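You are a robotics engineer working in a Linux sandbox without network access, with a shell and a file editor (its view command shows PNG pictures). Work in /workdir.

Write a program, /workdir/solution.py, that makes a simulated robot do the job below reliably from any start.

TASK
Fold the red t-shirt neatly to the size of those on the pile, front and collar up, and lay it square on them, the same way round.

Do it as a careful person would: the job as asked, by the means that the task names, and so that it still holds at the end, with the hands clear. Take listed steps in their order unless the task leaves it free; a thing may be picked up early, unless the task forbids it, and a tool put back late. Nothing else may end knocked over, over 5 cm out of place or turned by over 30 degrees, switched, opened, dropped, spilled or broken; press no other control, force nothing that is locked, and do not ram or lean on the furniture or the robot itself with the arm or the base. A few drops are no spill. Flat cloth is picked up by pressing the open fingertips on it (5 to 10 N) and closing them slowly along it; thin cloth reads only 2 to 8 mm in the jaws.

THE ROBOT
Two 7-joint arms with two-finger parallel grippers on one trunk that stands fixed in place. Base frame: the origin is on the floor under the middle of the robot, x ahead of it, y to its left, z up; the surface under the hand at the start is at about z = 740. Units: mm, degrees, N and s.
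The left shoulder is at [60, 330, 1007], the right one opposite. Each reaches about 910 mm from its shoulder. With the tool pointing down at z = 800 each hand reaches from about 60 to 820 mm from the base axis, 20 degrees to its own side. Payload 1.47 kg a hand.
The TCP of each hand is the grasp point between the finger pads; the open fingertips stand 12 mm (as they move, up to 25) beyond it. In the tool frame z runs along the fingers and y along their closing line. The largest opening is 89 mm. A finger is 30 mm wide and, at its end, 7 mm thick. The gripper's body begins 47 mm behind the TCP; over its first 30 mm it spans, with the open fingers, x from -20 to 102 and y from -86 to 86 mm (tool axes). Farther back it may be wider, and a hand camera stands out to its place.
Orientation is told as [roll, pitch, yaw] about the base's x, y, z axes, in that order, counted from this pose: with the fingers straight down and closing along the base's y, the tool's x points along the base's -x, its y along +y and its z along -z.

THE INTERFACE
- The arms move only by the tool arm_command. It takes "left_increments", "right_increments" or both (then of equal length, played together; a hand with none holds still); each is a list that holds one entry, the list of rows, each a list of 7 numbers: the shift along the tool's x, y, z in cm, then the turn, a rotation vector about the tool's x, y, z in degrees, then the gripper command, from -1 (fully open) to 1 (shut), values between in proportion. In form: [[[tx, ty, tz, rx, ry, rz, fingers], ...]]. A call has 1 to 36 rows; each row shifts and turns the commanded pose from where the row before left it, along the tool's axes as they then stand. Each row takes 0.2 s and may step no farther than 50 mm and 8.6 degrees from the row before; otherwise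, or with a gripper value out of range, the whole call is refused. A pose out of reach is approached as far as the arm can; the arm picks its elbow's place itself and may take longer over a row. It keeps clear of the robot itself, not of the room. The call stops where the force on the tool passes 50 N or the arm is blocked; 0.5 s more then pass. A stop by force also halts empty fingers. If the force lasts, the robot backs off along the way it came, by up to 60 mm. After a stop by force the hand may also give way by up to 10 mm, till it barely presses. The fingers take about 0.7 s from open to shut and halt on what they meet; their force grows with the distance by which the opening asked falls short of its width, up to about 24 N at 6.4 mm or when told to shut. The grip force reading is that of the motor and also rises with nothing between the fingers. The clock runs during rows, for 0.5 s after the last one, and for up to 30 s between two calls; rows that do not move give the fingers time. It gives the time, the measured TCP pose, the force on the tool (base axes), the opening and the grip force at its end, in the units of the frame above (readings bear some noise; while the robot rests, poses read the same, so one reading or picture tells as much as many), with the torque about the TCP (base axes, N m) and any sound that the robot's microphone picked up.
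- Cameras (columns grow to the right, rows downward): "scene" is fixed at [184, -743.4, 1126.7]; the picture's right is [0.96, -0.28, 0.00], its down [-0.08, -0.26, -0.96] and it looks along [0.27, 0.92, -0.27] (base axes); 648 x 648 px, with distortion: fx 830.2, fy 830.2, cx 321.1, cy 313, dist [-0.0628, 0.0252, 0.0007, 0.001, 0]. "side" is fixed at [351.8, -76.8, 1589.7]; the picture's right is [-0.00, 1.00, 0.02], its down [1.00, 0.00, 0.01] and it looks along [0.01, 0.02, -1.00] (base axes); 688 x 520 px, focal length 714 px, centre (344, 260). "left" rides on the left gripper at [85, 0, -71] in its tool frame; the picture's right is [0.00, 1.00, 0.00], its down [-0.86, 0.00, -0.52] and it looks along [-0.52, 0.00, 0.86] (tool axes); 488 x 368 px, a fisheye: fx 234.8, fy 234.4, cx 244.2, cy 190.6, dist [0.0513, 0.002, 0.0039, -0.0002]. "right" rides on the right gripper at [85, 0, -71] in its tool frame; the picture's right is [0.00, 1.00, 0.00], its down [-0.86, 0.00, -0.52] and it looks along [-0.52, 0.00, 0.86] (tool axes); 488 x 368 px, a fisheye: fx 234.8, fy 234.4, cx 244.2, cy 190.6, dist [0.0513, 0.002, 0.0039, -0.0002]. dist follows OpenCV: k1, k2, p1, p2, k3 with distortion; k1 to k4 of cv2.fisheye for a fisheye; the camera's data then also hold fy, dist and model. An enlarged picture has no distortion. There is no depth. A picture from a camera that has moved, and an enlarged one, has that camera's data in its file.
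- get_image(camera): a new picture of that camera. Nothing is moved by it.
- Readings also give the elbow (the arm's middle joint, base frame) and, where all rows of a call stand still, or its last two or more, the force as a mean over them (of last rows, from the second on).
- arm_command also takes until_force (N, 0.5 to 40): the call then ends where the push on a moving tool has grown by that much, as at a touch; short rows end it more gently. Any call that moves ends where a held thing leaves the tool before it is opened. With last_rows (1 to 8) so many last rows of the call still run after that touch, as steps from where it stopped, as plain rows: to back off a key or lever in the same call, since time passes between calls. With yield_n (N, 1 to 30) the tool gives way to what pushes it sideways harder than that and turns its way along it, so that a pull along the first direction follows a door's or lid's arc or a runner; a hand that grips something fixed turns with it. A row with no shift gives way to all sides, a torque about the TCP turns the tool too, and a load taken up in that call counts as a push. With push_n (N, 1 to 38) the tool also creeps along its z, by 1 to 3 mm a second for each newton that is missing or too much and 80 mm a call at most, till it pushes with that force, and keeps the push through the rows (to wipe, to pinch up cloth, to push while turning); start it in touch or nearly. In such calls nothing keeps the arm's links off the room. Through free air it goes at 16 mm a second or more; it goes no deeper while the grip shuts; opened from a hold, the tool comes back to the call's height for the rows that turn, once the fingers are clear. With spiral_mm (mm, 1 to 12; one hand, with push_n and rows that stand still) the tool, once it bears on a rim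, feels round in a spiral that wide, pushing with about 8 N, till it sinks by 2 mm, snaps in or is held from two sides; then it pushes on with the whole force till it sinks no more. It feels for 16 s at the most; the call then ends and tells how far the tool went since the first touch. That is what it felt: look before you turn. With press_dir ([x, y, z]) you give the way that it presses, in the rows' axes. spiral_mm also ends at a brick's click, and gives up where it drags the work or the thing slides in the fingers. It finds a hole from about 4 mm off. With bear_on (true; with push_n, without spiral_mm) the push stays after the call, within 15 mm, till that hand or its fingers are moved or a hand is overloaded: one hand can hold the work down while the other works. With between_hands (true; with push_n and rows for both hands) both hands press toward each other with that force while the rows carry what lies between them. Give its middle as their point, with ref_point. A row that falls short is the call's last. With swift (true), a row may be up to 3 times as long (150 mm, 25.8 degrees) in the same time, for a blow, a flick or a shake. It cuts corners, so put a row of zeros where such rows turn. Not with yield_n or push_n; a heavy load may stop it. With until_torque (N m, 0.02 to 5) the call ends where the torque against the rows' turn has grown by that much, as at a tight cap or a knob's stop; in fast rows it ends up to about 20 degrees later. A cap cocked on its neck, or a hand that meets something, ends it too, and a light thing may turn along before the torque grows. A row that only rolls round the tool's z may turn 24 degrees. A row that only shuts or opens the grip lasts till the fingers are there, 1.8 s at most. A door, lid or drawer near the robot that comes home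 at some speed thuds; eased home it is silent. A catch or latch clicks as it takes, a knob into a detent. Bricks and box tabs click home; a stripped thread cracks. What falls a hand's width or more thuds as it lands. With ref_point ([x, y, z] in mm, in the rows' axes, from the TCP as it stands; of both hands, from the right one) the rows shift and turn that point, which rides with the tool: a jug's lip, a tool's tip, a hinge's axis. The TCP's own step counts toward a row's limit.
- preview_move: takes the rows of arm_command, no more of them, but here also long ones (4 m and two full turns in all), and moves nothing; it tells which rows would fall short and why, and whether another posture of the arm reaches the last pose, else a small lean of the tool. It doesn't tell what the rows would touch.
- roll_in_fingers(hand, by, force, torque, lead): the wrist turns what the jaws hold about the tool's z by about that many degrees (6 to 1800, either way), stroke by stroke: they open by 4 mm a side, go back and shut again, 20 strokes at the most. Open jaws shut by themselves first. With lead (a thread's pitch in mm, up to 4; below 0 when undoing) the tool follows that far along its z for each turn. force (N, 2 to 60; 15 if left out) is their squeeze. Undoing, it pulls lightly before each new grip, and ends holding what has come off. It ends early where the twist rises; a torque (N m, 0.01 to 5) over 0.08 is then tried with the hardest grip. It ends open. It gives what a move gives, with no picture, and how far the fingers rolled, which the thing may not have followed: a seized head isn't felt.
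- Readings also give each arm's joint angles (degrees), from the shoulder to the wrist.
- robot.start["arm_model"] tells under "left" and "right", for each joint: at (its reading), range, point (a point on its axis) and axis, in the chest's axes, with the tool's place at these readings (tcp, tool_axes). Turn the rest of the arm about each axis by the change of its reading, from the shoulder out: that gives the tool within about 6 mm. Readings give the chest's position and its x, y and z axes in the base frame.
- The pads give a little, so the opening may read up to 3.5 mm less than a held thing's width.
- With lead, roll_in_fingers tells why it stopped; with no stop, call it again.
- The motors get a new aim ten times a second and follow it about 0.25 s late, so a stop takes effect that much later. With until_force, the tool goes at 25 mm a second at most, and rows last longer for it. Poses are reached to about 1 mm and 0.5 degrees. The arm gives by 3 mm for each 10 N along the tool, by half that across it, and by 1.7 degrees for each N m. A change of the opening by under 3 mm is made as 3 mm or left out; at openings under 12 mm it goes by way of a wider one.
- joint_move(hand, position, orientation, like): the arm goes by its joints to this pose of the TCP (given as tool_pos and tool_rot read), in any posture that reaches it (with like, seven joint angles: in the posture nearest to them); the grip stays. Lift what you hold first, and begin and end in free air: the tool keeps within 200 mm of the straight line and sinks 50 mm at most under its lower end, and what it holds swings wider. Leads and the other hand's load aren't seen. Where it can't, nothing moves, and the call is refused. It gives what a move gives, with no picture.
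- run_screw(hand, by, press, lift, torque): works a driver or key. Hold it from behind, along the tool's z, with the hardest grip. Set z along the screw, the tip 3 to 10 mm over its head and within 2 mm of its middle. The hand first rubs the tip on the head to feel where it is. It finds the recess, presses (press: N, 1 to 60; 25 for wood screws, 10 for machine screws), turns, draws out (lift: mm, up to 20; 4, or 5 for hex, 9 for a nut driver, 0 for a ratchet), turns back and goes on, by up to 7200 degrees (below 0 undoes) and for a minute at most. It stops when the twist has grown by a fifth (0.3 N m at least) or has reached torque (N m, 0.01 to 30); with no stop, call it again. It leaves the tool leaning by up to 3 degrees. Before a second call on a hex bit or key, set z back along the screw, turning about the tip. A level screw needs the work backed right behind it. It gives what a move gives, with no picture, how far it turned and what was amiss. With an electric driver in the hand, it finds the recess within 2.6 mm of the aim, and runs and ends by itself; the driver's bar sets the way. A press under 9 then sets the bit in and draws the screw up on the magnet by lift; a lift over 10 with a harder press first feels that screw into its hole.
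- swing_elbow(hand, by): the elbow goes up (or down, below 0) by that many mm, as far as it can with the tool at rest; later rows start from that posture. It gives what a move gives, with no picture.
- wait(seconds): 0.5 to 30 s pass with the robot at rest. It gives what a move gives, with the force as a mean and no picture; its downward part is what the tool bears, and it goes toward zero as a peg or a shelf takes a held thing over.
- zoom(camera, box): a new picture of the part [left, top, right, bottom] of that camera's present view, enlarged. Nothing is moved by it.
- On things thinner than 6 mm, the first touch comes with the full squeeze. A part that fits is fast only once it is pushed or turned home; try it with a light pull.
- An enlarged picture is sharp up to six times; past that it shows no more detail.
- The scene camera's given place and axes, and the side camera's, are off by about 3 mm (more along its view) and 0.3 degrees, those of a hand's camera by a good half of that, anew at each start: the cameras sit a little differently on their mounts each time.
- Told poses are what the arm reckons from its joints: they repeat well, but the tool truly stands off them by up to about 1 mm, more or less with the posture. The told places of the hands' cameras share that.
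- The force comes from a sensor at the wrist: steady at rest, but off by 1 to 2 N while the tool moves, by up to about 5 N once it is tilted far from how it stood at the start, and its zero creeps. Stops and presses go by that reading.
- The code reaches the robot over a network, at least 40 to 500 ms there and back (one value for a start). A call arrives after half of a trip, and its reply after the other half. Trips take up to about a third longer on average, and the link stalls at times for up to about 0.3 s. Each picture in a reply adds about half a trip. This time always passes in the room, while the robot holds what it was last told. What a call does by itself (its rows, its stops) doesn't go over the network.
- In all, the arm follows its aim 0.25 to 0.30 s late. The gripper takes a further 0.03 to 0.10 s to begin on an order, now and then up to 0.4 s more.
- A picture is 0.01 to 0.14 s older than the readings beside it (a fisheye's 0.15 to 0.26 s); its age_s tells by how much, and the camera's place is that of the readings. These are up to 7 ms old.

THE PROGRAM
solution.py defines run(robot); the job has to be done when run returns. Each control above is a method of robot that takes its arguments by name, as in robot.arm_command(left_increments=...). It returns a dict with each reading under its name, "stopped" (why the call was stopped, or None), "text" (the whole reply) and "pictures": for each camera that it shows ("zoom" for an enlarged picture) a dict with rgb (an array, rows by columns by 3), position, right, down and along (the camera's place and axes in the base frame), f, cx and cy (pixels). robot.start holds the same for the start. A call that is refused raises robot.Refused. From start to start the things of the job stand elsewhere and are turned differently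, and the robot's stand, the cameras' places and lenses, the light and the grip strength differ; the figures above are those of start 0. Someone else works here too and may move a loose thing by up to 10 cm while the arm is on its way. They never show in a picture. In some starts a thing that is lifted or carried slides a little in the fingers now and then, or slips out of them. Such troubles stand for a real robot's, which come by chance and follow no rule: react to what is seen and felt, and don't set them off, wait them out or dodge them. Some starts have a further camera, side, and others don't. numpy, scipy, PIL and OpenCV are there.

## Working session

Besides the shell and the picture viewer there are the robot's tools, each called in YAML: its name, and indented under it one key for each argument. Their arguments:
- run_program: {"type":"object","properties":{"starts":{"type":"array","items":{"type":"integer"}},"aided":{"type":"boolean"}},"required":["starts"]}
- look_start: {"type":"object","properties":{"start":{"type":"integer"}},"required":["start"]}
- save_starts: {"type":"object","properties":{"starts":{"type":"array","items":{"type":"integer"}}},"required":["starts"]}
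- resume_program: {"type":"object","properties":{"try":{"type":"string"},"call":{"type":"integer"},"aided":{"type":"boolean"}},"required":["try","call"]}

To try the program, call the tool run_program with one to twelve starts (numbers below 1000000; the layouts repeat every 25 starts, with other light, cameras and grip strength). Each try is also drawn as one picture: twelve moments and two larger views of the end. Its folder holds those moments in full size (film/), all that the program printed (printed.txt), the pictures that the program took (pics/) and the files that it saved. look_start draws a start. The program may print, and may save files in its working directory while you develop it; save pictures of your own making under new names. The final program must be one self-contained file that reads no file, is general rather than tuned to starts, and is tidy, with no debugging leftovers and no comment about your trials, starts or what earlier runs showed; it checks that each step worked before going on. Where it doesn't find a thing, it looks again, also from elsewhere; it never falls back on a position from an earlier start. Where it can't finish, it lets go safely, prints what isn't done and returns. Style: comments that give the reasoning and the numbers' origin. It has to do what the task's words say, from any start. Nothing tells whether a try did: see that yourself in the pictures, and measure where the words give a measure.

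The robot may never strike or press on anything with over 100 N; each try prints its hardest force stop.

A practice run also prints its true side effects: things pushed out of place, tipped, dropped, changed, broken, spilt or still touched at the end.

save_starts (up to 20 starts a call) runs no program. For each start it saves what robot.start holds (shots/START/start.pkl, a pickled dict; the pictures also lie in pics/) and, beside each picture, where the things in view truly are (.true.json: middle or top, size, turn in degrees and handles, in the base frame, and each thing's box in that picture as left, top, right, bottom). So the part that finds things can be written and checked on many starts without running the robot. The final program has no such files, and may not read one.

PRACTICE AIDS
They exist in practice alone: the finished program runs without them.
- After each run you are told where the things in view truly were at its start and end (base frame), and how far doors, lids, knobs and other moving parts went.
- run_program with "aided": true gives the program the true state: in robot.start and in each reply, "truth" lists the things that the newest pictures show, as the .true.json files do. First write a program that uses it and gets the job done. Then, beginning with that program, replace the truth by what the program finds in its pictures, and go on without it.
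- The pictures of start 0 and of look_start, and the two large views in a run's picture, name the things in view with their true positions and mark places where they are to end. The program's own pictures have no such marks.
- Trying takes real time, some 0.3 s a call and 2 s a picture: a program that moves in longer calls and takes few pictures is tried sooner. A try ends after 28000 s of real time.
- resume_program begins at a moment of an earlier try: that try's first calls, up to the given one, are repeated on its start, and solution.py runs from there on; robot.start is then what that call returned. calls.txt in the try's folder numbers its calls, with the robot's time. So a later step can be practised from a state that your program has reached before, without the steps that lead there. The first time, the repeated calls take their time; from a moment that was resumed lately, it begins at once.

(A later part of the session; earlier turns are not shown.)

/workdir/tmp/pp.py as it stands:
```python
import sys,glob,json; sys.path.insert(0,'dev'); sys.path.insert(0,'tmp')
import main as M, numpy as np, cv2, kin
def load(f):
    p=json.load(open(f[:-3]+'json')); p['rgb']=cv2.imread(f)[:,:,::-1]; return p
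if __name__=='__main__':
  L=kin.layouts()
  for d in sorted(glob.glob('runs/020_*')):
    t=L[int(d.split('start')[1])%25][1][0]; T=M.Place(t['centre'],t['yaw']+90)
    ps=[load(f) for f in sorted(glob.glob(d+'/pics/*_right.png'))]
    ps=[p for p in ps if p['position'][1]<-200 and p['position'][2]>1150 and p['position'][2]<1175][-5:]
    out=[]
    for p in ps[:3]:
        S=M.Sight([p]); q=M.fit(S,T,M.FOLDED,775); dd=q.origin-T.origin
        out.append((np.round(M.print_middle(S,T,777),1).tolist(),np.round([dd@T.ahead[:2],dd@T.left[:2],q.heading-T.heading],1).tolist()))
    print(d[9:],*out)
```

run_program:
  starts: [88000,89010,90003,91005,92009,93012,94016,95021,96001,97020]
  aided: true

```text
start 88000: the program ran to its end; ended at 253 s after 135 calls; force stops 0; side effects: none; picture: runs/025_start88000/film.png
truly, at the start (base frame, mm): red t-shirt middle [487.0, -90.0, 742.0], its own corners (two of the hem, then the upper outer ends) [[227.0, 92.0, 742.0], [227.0, -272.0, 743.0], [614.0, -364.0, 743.0], [614.0, 185.0, 743.0]], the middle of its top edge [711.0, -90.0, 742.0], 100% lying open; folded red t-shirt middle [465.0, -513.0, 771.0], turned -97.0 degrees; folded red t-shirt middle [474.0, -516.0, 750.0], turned -100.0 degrees
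truly, at the end (base frame, mm): red t-shirt middle [445.0, -522.0, 794.0], its own corners (two of the hem, then the upper outer ends) [[544.0, -428.0, 787.0], [529.0, -565.0, 791.0], [428.0, -594.0, 791.0], [471.0, -441.0, 791.0]], the middle of its top edge [579.0, -564.0, 783.0], 33% lying open; folded red t-shirt middle [465.0, -513.0, 771.0], turned -97.0 degrees; folded red t-shirt middle [474.0, -516.0, 750.0], turned -100.0 degrees
Not done neatly: the shirt's front isn't in the middle of the pile.

start 89010: the program ran to its end; ended at 218 s after 116 calls; force stops 0; side effects: none; picture: runs/025_start89010/film.png
truly, at the start (base frame, mm): red t-shirt middle [498.0, 42.0, 742.0], its own corners (two of the hem, then the upper outer ends) [[244.0, 233.0, 742.0], [233.0, -132.0, 743.0], [616.0, -236.0, 743.0], [634.0, 312.0, 743.0]], the middle of its top edge [722.0, 35.0, 742.0], 100% lying open; folded red t-shirt middle [546.0, -434.0, 771.0], turned -105.0 degrees; folded red t-shirt middle [556.0, -436.0, 750.0], turned -107.0 degrees
truly, at the end (base frame, mm): red t-shirt middle [540.0, -418.0, 796.0], its own corners (two of the hem, then the upper outer ends) [[638.0, -402.0, 787.0], [620.0, -504.0, 789.0], [505.0, -487.0, 790.0], [545.0, -355.0, 792.0]], the middle of its top edge [671.0, -436.0, 782.0], 30% lying open; folded red t-shirt middle [546.0, -434.0, 771.0], turned -105.0 degrees; folded red t-shirt middle [556.0, -436.0, 750.0], turned -107.0 degrees
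Not done neatly: the shirt stands out over the pile's edge by more than 25 mm; the shirt's front isn't in the middle of the pile.

start 90003: the program ran to its end; ended at 237 s after 126 calls; force stops 0; side effects: none; picture: runs/025_start90003/film.png
truly, at the start (base frame, mm): red t-shirt middle [522.0, 91.0, 742.0], its own corners (two of the hem, then the upper outer ends) [[260.0, 271.0, 742.0], [264.0, -94.0, 743.0], [652.0, -182.0, 743.0], [646.0, 367.0, 743.0]], the middle of its top edge [746.0, 93.0, 742.0], 100% lying open; folded red t-shirt middle [432.0, -365.0, 771.0], turned -101.0 degrees; folded red t-shirt middle [441.0, -368.0, 750.0], turned -104.0 degrees
truly, at the end (base frame, mm): red t-shirt middle [426.0, -358.0, 795.0], its own corners (two of the hem, then the upper outer ends) [[548.0, -330.0, 786.0], [511.0, -441.0, 790.0], [386.0, -429.0, 790.0], [429.0, -310.0, 791.0]], the middle of its top edge [553.0, -369.0, 782.0], 30% lying open; folded red t-shirt middle [432.0, -365.0, 771.0], turned -101.0 degrees; folded red t-shirt middle [441.0, -368.0, 750.0], turned -104.0 degrees
The shirt lies folded on the pile.

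start 91005: the program ran to its end; ended at 216 s after 115 calls; force stops 0; side effects: none; picture: runs/025_start91005/film.png
truly, at the start (base frame, mm): red t-shirt middle [532.0, 107.0, 742.0], its own corners (two of the hem, then the upper outer ends) [[257.0, 265.0, 742.0], [290.0, -98.0, 743.0], [683.0, -155.0, 743.0], [633.0, 392.0, 743.0]], the middle of its top edge [755.0, 127.0, 742.0], 100% lying open; folded red t-shirt middle [415.0, -363.0, 771.0], turned -94.0 degrees; folded red t-shirt middle [424.0, -364.0, 750.0], turned -97.0 degrees
truly, at the end (base frame, mm): red t-shirt middle [406.0, -353.0, 795.0], its own corners (two of the hem, then the upper outer ends) [[510.0, -323.0, 790.0], [506.0, -413.0, 788.0], [389.0, -424.0, 790.0], [399.0, -301.0, 790.0]], the middle of its top edge [530.0, -359.0, 783.0], 29% lying open; folded red t-shirt middle [415.0, -363.0, 771.0], turned -94.0 degrees; folded red t-shirt middle [424.0, -364.0, 750.0], turned -97.0 degrees
The shirt lies folded on the pile.

start 92009: the program ran to its end; ended at 197 s after 115 calls; force stops 0; side effects: none; picture: runs/025_start92009/film.png
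truly, at the start (base frame, mm): red t-shirt middle [498.0, 52.0, 742.0], its own corners (two of the hem, then the upper outer ends) [[225.0, 213.0, 742.0], [254.0, -150.0, 743.0], [646.0, -212.0, 743.0], [603.0, 335.0, 743.0]], the middle of its top edge [721.0, 70.0, 742.0], 100% lying open; folded red t-shirt middle [423.0, -411.0, 771.0], turned -89.0 degrees; folded red t-shirt middle [432.0, -407.0, 750.0], turned -92.0 degrees
truly, at the end (base frame, mm): red t-shirt middle [412.0, -408.0, 795.0], its own corners (two of the hem, then the upper outer ends) [[521.0, -359.0, 788.0], [523.0, -463.0, 790.0], [395.0, -478.0, 790.0], [387.0, -346.0, 790.0]], the middle of its top edge [532.0, -395.0, 783.0], 28% lying open; folded red t-shirt middle [423.0, -411.0, 771.0], turned -89.0 degrees; folded red t-shirt middle [432.0, -407.0, 750.0], turned -92.0 degrees
The shirt lies folded on the pile.

start 93012: the program ran to its end; ended at 264 s after 115 calls; force stops 0; side effects: none; picture: runs/025_start93012/film.png
truly, at the start (base frame, mm): red t-shirt middle [510.0, 91.0, 742.0], its own corners (two of the hem, then the upper outer ends) [[252.0, 276.0, 742.0], [249.0, -89.0, 743.0], [634.0, -185.0, 743.0], [640.0, 364.0, 743.0]], the middle of its top edge [734.0, 89.0, 742.0], 100% lying open; folded red t-shirt middle [426.0, -341.0, 771.0], turned -104.0 degrees; folded red t-shirt middle [436.0, -342.0, 750.0], turned -107.0 degrees
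truly, at the end (base frame, mm): red t-shirt middle [419.0, -335.0, 796.0], its own corners (two of the hem, then the upper outer ends) [[546.0, -311.0, 786.0], [508.0, -415.0, 789.0], [381.0, -383.0, 791.0], [406.0, -275.0, 795.0]], the middle of its top edge [532.0, -369.0, 783.0], 28% lying open; folded red t-shirt middle [426.0, -341.0, 771.0], turned -104.0 degrees; folded red t-shirt middle [436.0, -342.0, 750.0], turned -107.0 degrees
The shirt lies folded on the pile.

start 94016: the program ran to its end; ended at 201 s after 115 calls; force stops 0; side effects: none; picture: runs/025_start94016/film.png
truly, at the start (base frame, mm): red t-shirt middle [470.0, 139.0, 742.0], its own corners (two of the hem, then the upper outer ends) [[218.0, 331.0, 742.0], [204.0, -34.0, 743.0], [586.0, -140.0, 743.0], [607.0, 408.0, 743.0]], the middle of its top edge [694.0, 130.0, 742.0], 100% lying open; folded red t-shirt middle [423.0, -307.0, 771.0], turned -81.0 degrees; folded red t-shirt middle [435.0, -295.0, 750.0], turned -84.0 degrees
truly, at the end (base frame, mm): red t-shirt middle [415.0, -303.0, 796.0], its own corners (two of the hem, then the upper outer ends) [[518.0, -255.0, 793.0], [523.0, -356.0, 794.0], [429.0, -382.0, 791.0], [386.0, -272.0, 794.0]], the middle of its top edge [536.0, -281.0, 783.0], 29% lying open; folded red t-shirt middle [423.0, -307.0, 771.0], turned -81.0 degrees; folded red t-shirt middle [435.0, -295.0, 750.0], turned -84.0 degrees
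Not done neatly: the shirt's front isn't in the middle of the pile.

start 95021: the program ran to its end; ended at 201 s after 114 calls; force stops 0; side effects: none; picture: runs/025_start95021/film.png
truly, at the start (base frame, mm): red t-shirt middle [487.0, 10.0, 742.0], its own corners (two of the hem, then the upper outer ends) [[227.0, 192.0, 742.0], [227.0, -172.0, 743.0], [614.0, -264.0, 743.0], [614.0, 285.0, 743.0]], the middle of its top edge [711.0, 10.0, 742.0], 100% lying open; folded red t-shirt middle [374.0, -400.0, 771.0], turned -106.0 degrees; folded red t-shirt middle [383.0, -400.0, 750.0], turned -109.0 degrees
truly, at the end (base frame, mm): red t-shirt middle [362.0, -385.0, 796.0], its own corners (two of the hem, then the upper outer ends) [[472.0, -362.0, 789.0], [434.0, -466.0, 790.0], [333.0, -469.0, 791.0], [364.0, -329.0, 790.0]], the middle of its top edge [485.0, -420.0, 783.0], 29% lying open; folded red t-shirt middle [374.0, -400.0, 771.0], turned -106.0 degrees; folded red t-shirt middle [383.0, -400.0, 750.0], turned -109.0 degrees
The shirt lies folded on the pile.

start 96001: the program ran to its end; ended at 232 s after 115 calls; force stops 0; side effects: none; picture: runs/025_start96001/film.png
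truly, at the start (base frame, mm): red t-shirt middle [492.0, 83.0, 742.0], its own corners (two of the hem, then the upper outer ends) [[214.0, 236.0, 742.0], [254.0, -127.0, 743.0], [648.0, -176.0, 743.0], [588.0, 370.0, 743.0]], the middle of its top edge [715.0, 108.0, 742.0], 100% lying open; folded red t-shirt middle [344.0, -378.0, 771.0], turned -90.0 degrees; folded red t-shirt middle [353.0, -374.0, 750.0], turned -93.0 degrees
truly, at the end (base frame, mm): red t-shirt middle [329.0, -365.0, 795.0], its own corners (two of the hem, then the upper outer ends) [[441.0, -311.0, 788.0], [429.0, -418.0, 791.0], [309.0, -432.0, 790.0], [318.0, -310.0, 791.0]], the middle of its top edge [460.0, -350.0, 783.0], 31% lying open; folded red t-shirt middle [344.0, -378.0, 771.0], turned -90.0 degrees; folded red t-shirt middle [353.0, -374.0, 750.0], turned -93.0 degrees
Not done neatly: the shirt stands out over the pile's edge by more than 25 mm.

start 97020: the program ran to its end; ended at 228 s after 126 calls; force stops 0; side effects: none; picture: runs/025_start97020/film.png
truly, at the start (base frame, mm): red t-shirt middle [497.0, 132.0, 742.0], its own corners (two of the hem, then the upper outer ends) [[239.0, 317.0, 742.0], [236.0, -48.0, 743.0], [621.0, -144.0, 743.0], [626.0, 405.0, 743.0]], the middle of its top edge [721.0, 130.0, 742.0], 100% lying open; folded red t-shirt middle [375.0, -321.0, 771.0], turned -106.0 degrees; folded red t-shirt middle [385.0, -321.0, 750.0], turned -109.0 degrees
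truly, at the end (base frame, mm): red t-shirt middle [371.0, -307.0, 794.0], its own corners (two of the hem, then the upper outer ends) [[499.0, -269.0, 787.0], [453.0, -391.0, 791.0], [337.0, -372.0, 790.0], [364.0, -243.0, 791.0]], the middle of its top edge [499.0, -328.0, 781.0], 30% lying open; folded red t-shirt middle [375.0, -321.0, 771.0], turned -106.0 degrees; folded red t-shirt middle [385.0, -321.0, 750.0], turned -109.0 degrees
The shirt lies folded on the pile.
```

```bash
cd /workdir && ls runs | tail -15 && cat tmp/fin.py && cat dev/v25.py && for d in runs/025_*; do echo == $d; grep -E "SHOT|LAND|END|not done|Not done" $d/printed.txt | cut -c1-220; done
```

```text
024_start83022
024_start84007
024_start85014
024_start86019
024_start87023
025_start88000
025_start89010
025_start90003
025_start91005
025_start92009
025_start93012
025_start94016
025_start95021
025_start96001
025_start97020
import sys,glob,re,os; sys.path.insert(0,'tmp')
from geo import *; import pickle
from pp import load,kin
L=kin.layouts()
# fin.py RUN : end pictures in the pile's frame, with the pile's box and the +-25 mm boxes
ims=[]; res=float(sys.argv[2]) if len(sys.argv)>2 else .8
for d in sorted(glob.glob(f'runs/{sys.argv[1]}_*'),key=lambda d:int(d.split('start')[1])):
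    fs=sorted(glob.glob(d+'/snap_*_d.pkl'))
    if fs: p=pickle.load(open(fs[-1],'rb'))['pics']['right']
    else: p=load(sorted(glob.glob(d+'/pics/*_right.png'))[-1])
    log=open(d+'/log.txt').read() if os.path.exists(d+'/log.txt') else ''
    t=L[int(d.split('start')[1])%25][1][0]; x,y=t['centre'][:2]; yaw=t['yaw']+90
    u=np.array([np.cos(np.radians(yaw)),np.sin(np.radians(yaw)),0]); v=np.array([-u[1],u[0],0])
    A,C=np.meshgrid(np.arange(185,-185,-res),np.arange(185,-185,-res),indexing='ij'); P=np.array([x,y,803])+A[...,None]*u+C[...,None]*v
    U,V,ok=project(p,P); im=cv2.remap(np.ascontiguousarray(p['rgb']),U.astype('f4'),V.astype('f4'),cv2.INTER_CUBIC); n=len(im)
    im=np.clip(im*(150/np.median(im[int(n*.3):int(n*.45),int(n*.4):int(n*.6),0])),0,255).astype('u1')
    for m,col in ((0,(0,255,0)),(25,(0,120,255))):
        for sa in (1,-1):
            for sc in (1,-1):
                q=lambda a,c:(int((185-c)/res),int((185-a)/res)); a,c=sa*(122+m),sc*(107.5+m)
                cv2.line(im,q(a,c),q(a-sa*20,c),col,1); cv2.line(im,q(a,c),q(a,c-sc*20),col,1)
    cv2.putText(im,d[5:],(4,14),0,.5,(0,0,0),1)
    if log: cv2.putText(im,' '.join(re.findall(r': ([^,}]+)',re.search('VARIANT (.*)',log)[1])),(4,im.shape[0]-6),0,.5,(0,0,0),1)
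    ims.append(im)
while len(ims)%4: ims.append(ims[0]*0)
cv2.imwrite('tmp/o.png',np.vstack([np.hstack(ims[i:i+4]) for i in range(0,len(ims),4)])[:,:,::-1])
def variant(rng,robot):
    global leave_shoulders,inspect
    v=dict(slide=[0,10][rng.integers(2)],first=['stroke','pat'][rng.integers(2)])
    def leave(arms,place,a,z):
        arms.follow([shifted(arms.poses(STRIP_OPENING),0,apart=v['slide']*place.left)],least=4)
        back={hand:pose._replace(position=pose.position-55*pose.axes[:,2]) for hand,pose in arms.poses().items()}
        arms.follow([back,strip_pair(place,a-30,z+130,122,30,20,STRIP_OPENING)[0]],step=40,rest=0)
    leave_shoulders=leave
    orig=inspect
    def touch(arms,poses,force):
        arms.reading=P.arm_command(**arms.increments([shifted(poses,h*UP) for h in (20,10,0,-10)]),until_force=force)
    def insp(arms,pile,top):
        def pair(a,h,half,roll,pitch,op=0): return strip_pair(pile,a,top+h,half,roll,pitch,op)[0]
        clear=arms.poses()
        def shot(tag):
            out=orig(arms,pile,top); P.snap(tag,('right',)); log('SHOT',tag,P.known['shirt']['top_z']-781); return out
        out=shot('s0')
        for k,op in enumerate([v['first'],'pat' if v['first']=='stroke' else 'stroke']):
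            arms.fly(clear)
            if op=='stroke':
                arms.follow([pair(15,70,50,40,20)]); arms.follow([pair(15,24,50,40,20)],step=15); arms.follow([pair(15,22,92,40,20)],step=7); arms.follow([pair(15,70,105,40,20),clear])
            else:
                for a in (10,65):
                    arms.follow([pair(a,70,76,16,20,40)]); arms.follow([pair(a,20,76,16,20,40)],step=15,rest=2); arms.follow([pair(a,70,76,16,20,40)],rest=0)
                arms.follow([clear])
            out=shot(f's{k+1}')
        return out
    inspect=insp
    return v
== runs/025_start88000
Not done neatly: the shirt's front isn't in the middle of the pile.
== runs/025_start89010
Not done neatly: the shirt stands out over the pile's edge by more than 25 mm; the shirt's front isn't in the middle of the pile.
== runs/025_start90003
== runs/025_start91005
== runs/025_start92009
== runs/025_start93012
== runs/025_start94016
Not done neatly: the shirt's front isn't in the middle of the pile.
== runs/025_start95021
== runs/025_start96001
Not done neatly: the shirt stands out over the pile's edge by more than 25 mm.
== runs/025_start97020
```

```bash
cd /workdir && cat dev/main.py | sed -n 1,380p
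```

```text
"""Fold the red t-shirt and lay it square on the pile of folded ones.

The shirt stays front up throughout. Each side is pinched along its fold line, lifted so that
side and sleeve hang, and set down on them. The strip that this leaves is taken by its
shoulders, its hem is set down at the pile's collar end, and it is laid back and forward again:
that folds it in half right on the pile, so no finished packet has to be carried.

Lengths are in mm and angles in degrees. On a garment, a runs from hem to collar, c to the left.
"""
from collections import namedtuple
from contextlib import suppress

import cv2
import numpy as np
from scipy.ndimage import map_coordinates
from scipy.optimize import least_squares
from scipy.spatial.transform import Rotation

HANDS = ("left", "right")
SIDE = {"left": 1, "right": -1}
TABLE = 740
UP = np.array([0, 0, 1.0])
DOWN = np.diag([-1.0, 1, -1])  # the tool's axes at roll = pitch = yaw = 0

# The garments' outlines as (a, c), measured in pictures from above.
OPEN_SIDE = [(0, 182), (290, 182), (281, 220), (384, 276), (441, 183), (452, 161)]
TUCKED_SIDE = [(0, 93), (475, 109)]
COLLAR = [(483, 76), (497, 58), (484, 33), (480, 0), (484, -33), (497, -58), (483, -76)]
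FOLDED = np.array([(-104, 90), (-54, 99), (84, 103), (116, 80), (110, -20), (103, -95),
                   (84, -103), (0, -104), (-109, -89), (-116, -30)], float)

# Where a side is pinched: 4 mm outside the edge it is to get, as the fold's bend takes that up.
# The hem end is made narrower, since it spreads again when it is set down on the pile.
SHOULDER_PINCH = (453, 113)
HEM_PINCH = (22, 98)

# The strip is held this far from its hem and this far from its middle, where jaws opened so
# wide gather the body together with the flap under it.
HANG, STRIP_HALF, STRIP_OPENING = 404, 84, 44
# The shut jaws read under 1.6 mm when empty, about 3 on the body alone and 4.5 to 8 with the flap.
BODY_HOLD, FULL_HOLD = 2.0, 4.2
# Half the hands' distance: the pinches leave 77 mm. A little more holds the shoulders taut to be
# laid; much less, with the fingers rolled inward, curls the hanging flaps shut.
LAY_HALF, CARRY_HALF, CARRY_ROLL = 81, 32, 54

# The fingertips' way over the pile, as a, height over it, roll and pitch. From LANDING they come
# back by as much as they sink, which keeps the hem half taut; the hem settles at about a = 100.
LANDING = 124
WAY_BACK = [(79, 362, CARRY_ROLL, 42), (-11, 278, CARRY_ROLL, 22)]
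# They then arch forward over the fold and end 80 mm, their distance from the neck, short of the
# pile's collar end, on the 22 mm of cloth that lie under them.
WAY_ON = [(-100, 190, 36, 10), (-90, 160, 30, 12), (-52, 116, 26, 20), (-10, 90, 20, 36),
          (32, 56, 20, 36), (40, 22, 20, 36)]

Pose = namedtuple("Pose", "position axes opening")
# Pairs of poses over the pile; front and half are the landing's a and half span.
Plan = namedtuple("Plan", "viewpoint landing front half back on")


class Trouble(Exception):
    """A step didn't work."""


class Place:
    """Where a garment lies: an origin on the table and its heading from hem to collar."""

    def __init__(self, origin, heading):
        self.origin, self.heading = np.asarray(origin, float)[:2], heading
        cos, sin = np.cos(np.radians(heading)), np.sin(np.radians(heading))
        self.ahead, self.left = np.array([cos, sin, 0]), np.array([-sin, cos, 0])

    def at(self, a, c, z):
        return (np.append(self.origin, z) + np.multiply.outer(a, self.ahead)
                + np.multiply.outer(c, self.left))

    def moved(self, a, c, turn=0):
        return Place(self.at(a, c, 0), (self.heading + turn + 180) % 360 - 180)


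# ---------------------------------------------------------------------------------- seeing

class Sight:
    """What pictures of the hand cameras say about points in the room."""

    def __init__(self, pictures):
        self.views = []
        for picture in pictures:
            smooth = cv2.GaussianBlur(picture["rgb"].astype(np.float32), (0, 0), 0.6) + 8
            red, green = smooth[..., 0], smooth[..., 1]
            # The brightest tenth is table. Taking its tint off removes the camera's colour
            # cast; the cloth then reads about 0.7, and its blurred edge lies at 0.3.
            bright = np.percentile(green, 90)
            redness = np.log(red / green)
            redness -= np.median(redness[green >= bright])
            cloth = np.clip((redness - 0.3) / 0.2, -1, 1)
            # The black fingers and the gripper's body in the last rows hide what is behind.
            dark = (red < 0.35 * bright) & (cloth < 0)
            hidden = cv2.dilate(dark.astype(np.uint8), np.ones((5, 5)))
            hidden[300:] = 1
            self.views.append((picture, cloth, 1.0 - hidden))

    def __call__(self, points):
        """1 for red cloth, -1 for anything else, 0 if unseen; the nearest camera counts."""
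        value, nearest = np.zeros(points.shape[:-1]), np.full(points.shape[:-1], np.inf)
        for picture, cloth, shown in self.views:
            ray = points - picture["position"]
            x, y, z = (ray @ picture[axis] for axis in ("right", "down", "along"))
            off = np.maximum(np.hypot(x, y), 1e-9)
            angle = np.arctan2(off, z)
            scale = angle * np.polyval([*picture["dist"][::-1], 1], angle ** 2) / off  # fisheye
            pixel = [picture["fy"] * y * scale + picture["cy"],
                     picture["f"] * x * scale + picture["cx"]]
            distance = np.linalg.norm(ray, axis=-1)
            best = (angle < 1.1) & (distance < nearest)
            best &= map_coordinates(shown, pixel, order=1) > 0.99
            value[best] = map_coordinates(cloth, pixel, order=1)[best]
            nearest[best] = distance[best]
        return value


def shirt_outline(tucked):
    """The shirt's outline with these sides (1 left, -1 right) tucked under."""
    left, right = (np.array(TUCKED_SIDE if side in tucked else OPEN_SIDE, float) * (1, side)
                   for side in (1, -1))
    return np.vstack([left, COLLAR, right[::-1]])


def border(outline):
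    """Points about 8 mm apart along an outline, and the outward normals there."""
    points, normals = [], []
    for p, q in zip(outline, np.roll(outline, -1, axis=0)):
        length = np.linalg.norm(q - p)
        count = int(length // 8) + 1
        points += [p + (q - p) * (k + 0.5) / count for k in range(count)]
        normals += [(q - p)[::-1] * (-1, 1) / length] * count
    return np.array(points), np.array(normals)


def search(sight, outline, z, headings):
    """The rough place at which the outline holds most cloth and has least in a band round it."""
    cell, band = 6, 5
    xs, ys = np.arange(-200, 1300, cell), np.arange(-1100, 1000, cell)
    seen = sight(Place((0, 0), 0).at(*np.meshgrid(xs, ys, indexing="ij"), z)).astype(np.float32)
    best_score, best = -np.inf, None
    for heading in headings:
        corners = Place((0, 0), heading).at(*outline.T, z)[:, :2] / cell
        low = np.floor(corners.min(0)) - band
        inside = np.zeros((corners.max(0) - low + band + 1).astype(int), np.float32)
        cv2.fillPoly(inside, [np.rint(corners - low).astype(np.int32)[:, ::-1]], 1)
        pattern = 2 * inside - cv2.dilate(inside, np.ones((2 * band + 1, 2 * band + 1)))
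        _, score, _, (j, i) = cv2.minMaxLoc(cv2.matchTemplate(seen, pattern, cv2.TM_CCORR))
        if score > best_score:
            best_score, best = score, Place(np.array([xs[i], ys[j]]) - low * cell, heading)
    return best


def edge_offsets(sight, place, points, normals, z, reach):
    """How far out along each normal the cloth ends; nan where no edge shows within reach."""
    steps = np.arange(-reach - 5, reach + 5) + 0.5
    probes = points[:, None] + steps[:, None] * normals[:, None]
    values = sight(place.at(probes[..., 0], probes[..., 1], z))
    total = np.cumsum(np.pad(values, ((0, 0), (1, 0))), axis=1)
    # 5 mm before a point against 5 mm behind it: 1 at a clean edge, 0.5 at the view's end.
    drop = (2 * total[:, 5:-5] - total[:, :-10] - total[:, 10:]) / 10
    offsets = np.arange(-reach, reach + 1.0)
    nearest = np.argmax(drop - 0.003 * abs(offsets), axis=1)
    return np.where(drop.max(1) > 0.55, offsets[nearest], np.nan)


def fit(sight, place, outline, z):
    """Draws the outline from a rough place onto the cloth's edges; stray edges weigh little."""
    points, normals = border(outline)
    lever = np.radians(points[:, 0] * normals[:, 1] - points[:, 1] * normals[:, 0])
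    for reach in (25, 15, 10, 10):
        offsets = edge_offsets(sight, place, points, normals, z, reach)
        found = ~np.isnan(offsets)
        if found.sum() < 10:
            break
        weight = 1 / np.hypot(1, 4 * offsets[found] / reach)
        effect = np.c_[normals, lever][found] * weight[:, None]
        place = place.moved(*np.linalg.lstsq(effect, offsets[found] * weight, rcond=1e-3)[0])
    return place


def match(sight, place, outline, z, margin):
    """The share of the outline in view, and the share of that which has an edge within margin."""
    points, normals = border(outline)
    inner, outer = (sight(place.at(*(points + d * normals).T, z)) for d in (-margin, margin))
    shown = (inner != 0) & (outer != 0)
    return shown.mean(), ((inner > 0) & (outer < 0)).sum() / max(shown.sum(), 1)


def sticking_out(sight, place, outline, z, margin):
    """The points of the outline beyond which there is still cloth at that distance."""
    points, normals = border(outline)
    return points[sight(place.at(*(points + margin * normals).T, z)) > 0]


def print_middle(sight, place, z):
    """(a, c) of the pale print on a folded shirt, or None if it shows none."""
    a, c = np.meshgrid(np.arange(-100, 91, 2.0), np.arange(-80, 81, 2.0), indexing="ij")
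    pale = sight(place.at(a, c, z)) < 0
    # The print covers some 500 of these 2 mm cells.
    return np.array([a[pale].mean(), c[pale].mean()]) if pale.sum() > 150 else None


# ---------------------------------------------------------------------------------- moving

def hand_pose(tip, heading, opening, roll=0, pitch=0, tilt=0):
    """The pose with the fingertips at tip, the jaws closing across the heading and the camera
    on the side that it points to. Roll leans the fingers to the right; pitch (of the rolled
    hand) and tilt (about the closing line) lean them forward."""
    turn = Rotation.from_euler("ZYX", [heading + 180, pitch, roll], degrees=True)
    axes = (turn * Rotation.from_euler("Y", tilt, degrees=True)).as_matrix() @ DOWN
    # The tips stand 24 mm beyond the TCP; a tilted finger, 30 mm wide, touches with its corner.
    return Pose(tip - axes @ [-15 if tilt else 0, 0, 24], axes, opening)


def camera_pose(camera, heading, pitch=0):
    """The pose that puts the hand's camera, at [85, 0, -71] in the tool, at this point."""
    axes = hand_pose(np.zeros(3), heading, None, pitch=pitch).axes
    return Pose(camera - axes @ [85, 0, -71], axes, None)


def shifted(poses, shift, apart=0):
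    """Both poses moved by shift; the left one also by apart, the right one against it."""
    return {hand: pose._replace(position=pose.position + shift + SIDE[hand] * apart)
            for hand, pose in poses.items()}


def strain(hand, tip, fingers, spare):
    """By how many mm the arm is out of its good range with the fingers in these directions.

    From the arm model: the wrist is 271 mm behind the fingertips and 76 mm off their line, and
    can be 205 to 639 mm from the shoulder. It also has to stay off both arms' columns."""
    wrist = tip - 271 * fingers
    own, other = (wrist - [60, 330 * side, 1007] for side in (SIDE[hand], -SIDE[hand]))
    along = (own * fingers).sum(-1)
    stretch = np.hypot(along, np.linalg.norm(own - along[..., None] * fingers, axis=-1) - 76)
    faults = (stretch - 639 + spare / 4, 205 + spare / 2 - stretch,
              200 + spare / 2 - np.linalg.norm(own[..., :2], axis=-1),
              240 + spare - np.linalg.norm(other[..., :2], axis=-1))
    return np.maximum(faults, 0).sum(0)


def strip_pair(place, a, z, half, roll, pitch, opening=0, spare=0):
    """Both hands at c = +-half, leaning inward and forward as near to roll and pitch as the
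    arms allow. Returns their poses and the squared degrees they are off by, inf out of reach."""
    # Upright grippers need 148 mm between them; rolled by 40 degrees, their tips can meet.
    rolls, pitches = np.meshgrid(np.arange(40 if half < 60 else 0, 77.0, 2),
                                 np.arange(-10, 69.0, 2), indexing="ij")
    r, p = np.radians(rolls), np.radians(pitches)
    cost, faults = {}, {}
    for hand in HANDS:
        fingers = (np.multiply.outer(np.cos(r) * np.sin(p), place.ahead)
                   - np.multiply.outer(SIDE[hand] * np.sin(r), place.left)
                   - np.multiply.outer(np.cos(r) * np.cos(p), UP))
        faults[hand] = strain(hand, place.at(a, SIDE[hand] * half, z), fingers, spare)
        cost[hand] = (rolls - roll) ** 2 + 1000 * faults[hand]
    # Both hands get the same pitch, or the cloth between them would twist.
    costs = sum(cost[hand].min(0) for hand in HANDS) + 2 * (pitches[0] - pitch) ** 2
    j = np.argmin(costs)
    poses, off = {}, costs[j]
    for hand in HANDS:
        i = np.argmin(cost[hand][:, j])
        off = np.inf if faults[hand][i, j] else off
        tip = place.at(a, SIDE[hand] * (half - 4 * np.sin(r[i, j])), z)  # the pad's thickness
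        poses[hand] = hand_pose(tip, place.heading, opening, SIDE[hand] * rolls[i, j],
                                pitches[i, j])
    return poses, off


class Arms:
    """Moves both hands through poses given in the base frame, and checks that they arrive."""

    def __init__(self, robot):
        self.robot, self.reading = robot, robot.start
        self.model = robot.start["arm_model"]
        self.opening = {hand: self.reading[hand + "_width"] for hand in HANDS}

    def hold(self):
        """The thinner of the two jaws' readings."""
        return min(self.reading[hand + "_width"] for hand in HANDS)

    def poses(self, opening=None):
        """Where the hands are now; with another opening, if one is given."""
        poses = {}
        for hand in HANDS:
            turn = Rotation.from_euler("xyz", self.reading[hand + "_tool_rot"], degrees=True)
            poses[hand] = Pose(np.array(self.reading[hand + "_tool_pos"]),
                               turn.as_matrix() @ DOWN,
                               self.opening[hand] if opening is None else opening)
        return poses

    def look(self, hands=HANDS):
        self.reading = self.robot.wait(seconds=0.5)  # a picture is older than its pose
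        return [self.robot.get_image(camera=hand)["pictures"][hand] for hand in hands]

    def increments(self, rows):
        """Rows of poses as arm_command takes them: each relative to the one before."""
        lists = {}
        for hand, last in self.poses().items():
            steps = []
            for row in rows:
                pose = row[hand]
                shift = last.axes.T @ (pose.position - last.position) / 10
                turn = Rotation.from_matrix(last.axes.T @ pose.axes).as_rotvec(degrees=True)
                steps.append([*shift.tolist(), *turn.tolist(),
                              float(np.clip(1 - 2 * pose.opening / 89, -1, 1))])
                last = pose
            lists[hand + "_increments"] = [steps]
        return lists

    def reaches(self, waypoints):
        reply = self.robot.preview_move(**self.increments(waypoints))
        return "fall short" not in reply["text"]

    def play(self, rows, **options):
        """Runs the rows. If the cloth slips from a hand they go on, as hold() tells of that."""
        while rows:
            part = rows[:36]
            self.reading = self.robot.arm_command(**self.increments(part), **options)
            self.opening = {hand: part[-1][hand].opening for hand in HANDS}
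            stopped, now = self.reading["stopped"], self.poses()
            misses = [max(np.linalg.norm(now[hand].position - row[hand].position)
                          for hand in HANDS) for row in part]
            if stopped and "left the tool" not in stopped:
                raise Trouble(f"a move was stopped: {stopped}")
            if not stopped and misses[-1] > 20 and "push_n" not in options:
                raise Trouble(f"a hand fell short by {misses[-1]:.0f} mm")
            rows = rows[np.argmin(misses) + 1 if stopped else len(part):]

    def follow(self, waypoints, step=25, rest=1, least=1, **options):
        """Along straight lines through the waypoints, in rows of at most step mm and 7 degrees
        (at least so many rows each), and then so many rows at rest."""
        rows, last = [], self.poses()
        for goal in waypoints:
            turn = {h: Rotation.from_matrix(goal[h].axes @ last[h].axes.T).as_rotvec()
                    for h in HANDS}
            shift = {h: goal[h].position - last[h].position for h in HANDS}
            count = max(least, *(np.linalg.norm(shift[h]) / step for h in HANDS),
                        *(np.degrees(np.linalg.norm(turn[h])) / 7 for h in HANDS))
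            for share in np.linspace(0, 1, int(np.ceil(count)) + 1)[1:]:
                rows.append({h: Pose(last[h].position + share * shift[h],
                                     Rotation.from_rotvec(share * turn[h]).as_matrix() @ last[h].axes,
                                     (1 - share) * last[h].opening + share * goal[h].opening)
                             for h in HANDS})
            last = goal
        self.play(rows + [last] * rest, **options)

    def pinch(self, poses):
        """Comes down to these poses just over the cloth, the last 45 mm ready to stop at a
        touch, presses the open tips on it with 7 N and closes them along it."""
        self.follow([shifted(poses, 45 * UP)], step=40, rest=0)
        self.follow([poses], until_force=15)
        for _ in range(4):
            self.follow([self.poses()], least=4, rest=0, push_n=7)
            if min(self.reading[hand + "_ft_force"][2] for hand in HANDS) > 4:
                self.follow([self.poses(0)], least=4, rest=0, push_n=7)
                return
        raise Trouble("the fingertips didn't come down on the cloth")

    def release(self, opening, rows=4):
        """Opens in place. While the tips touch, that spreads the gathered cloth out again."""
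        self.follow([self.poses(opening)], least=rows)

    def posture(self, hand, pose):
        """Joint angles for the pose with the elbow up and the wrist unturned: from there the
        folding moves stay clear of the joints' limits."""
        model = self.model[hand]
        joints = list(zip(np.array(model["axis"]), np.array(model["point"]), model["at"]))

        def errors(angles):
            position, axes = np.array(model["tcp"]), np.array(model["tool_axes"]).T
            for (axis, point, at), angle in list(zip(joints, angles))[::-1]:
                turn = Rotation.from_rotvec(axis * (angle - at), degrees=True).as_matrix()
                position, axes = point + turn @ (position - point), turn @ axes
            return np.r_[position + self.reading["chest position"] - pose.position,
                         300 * Rotation.from_matrix(axes @ pose.axes.T).as_rotvec()]
```

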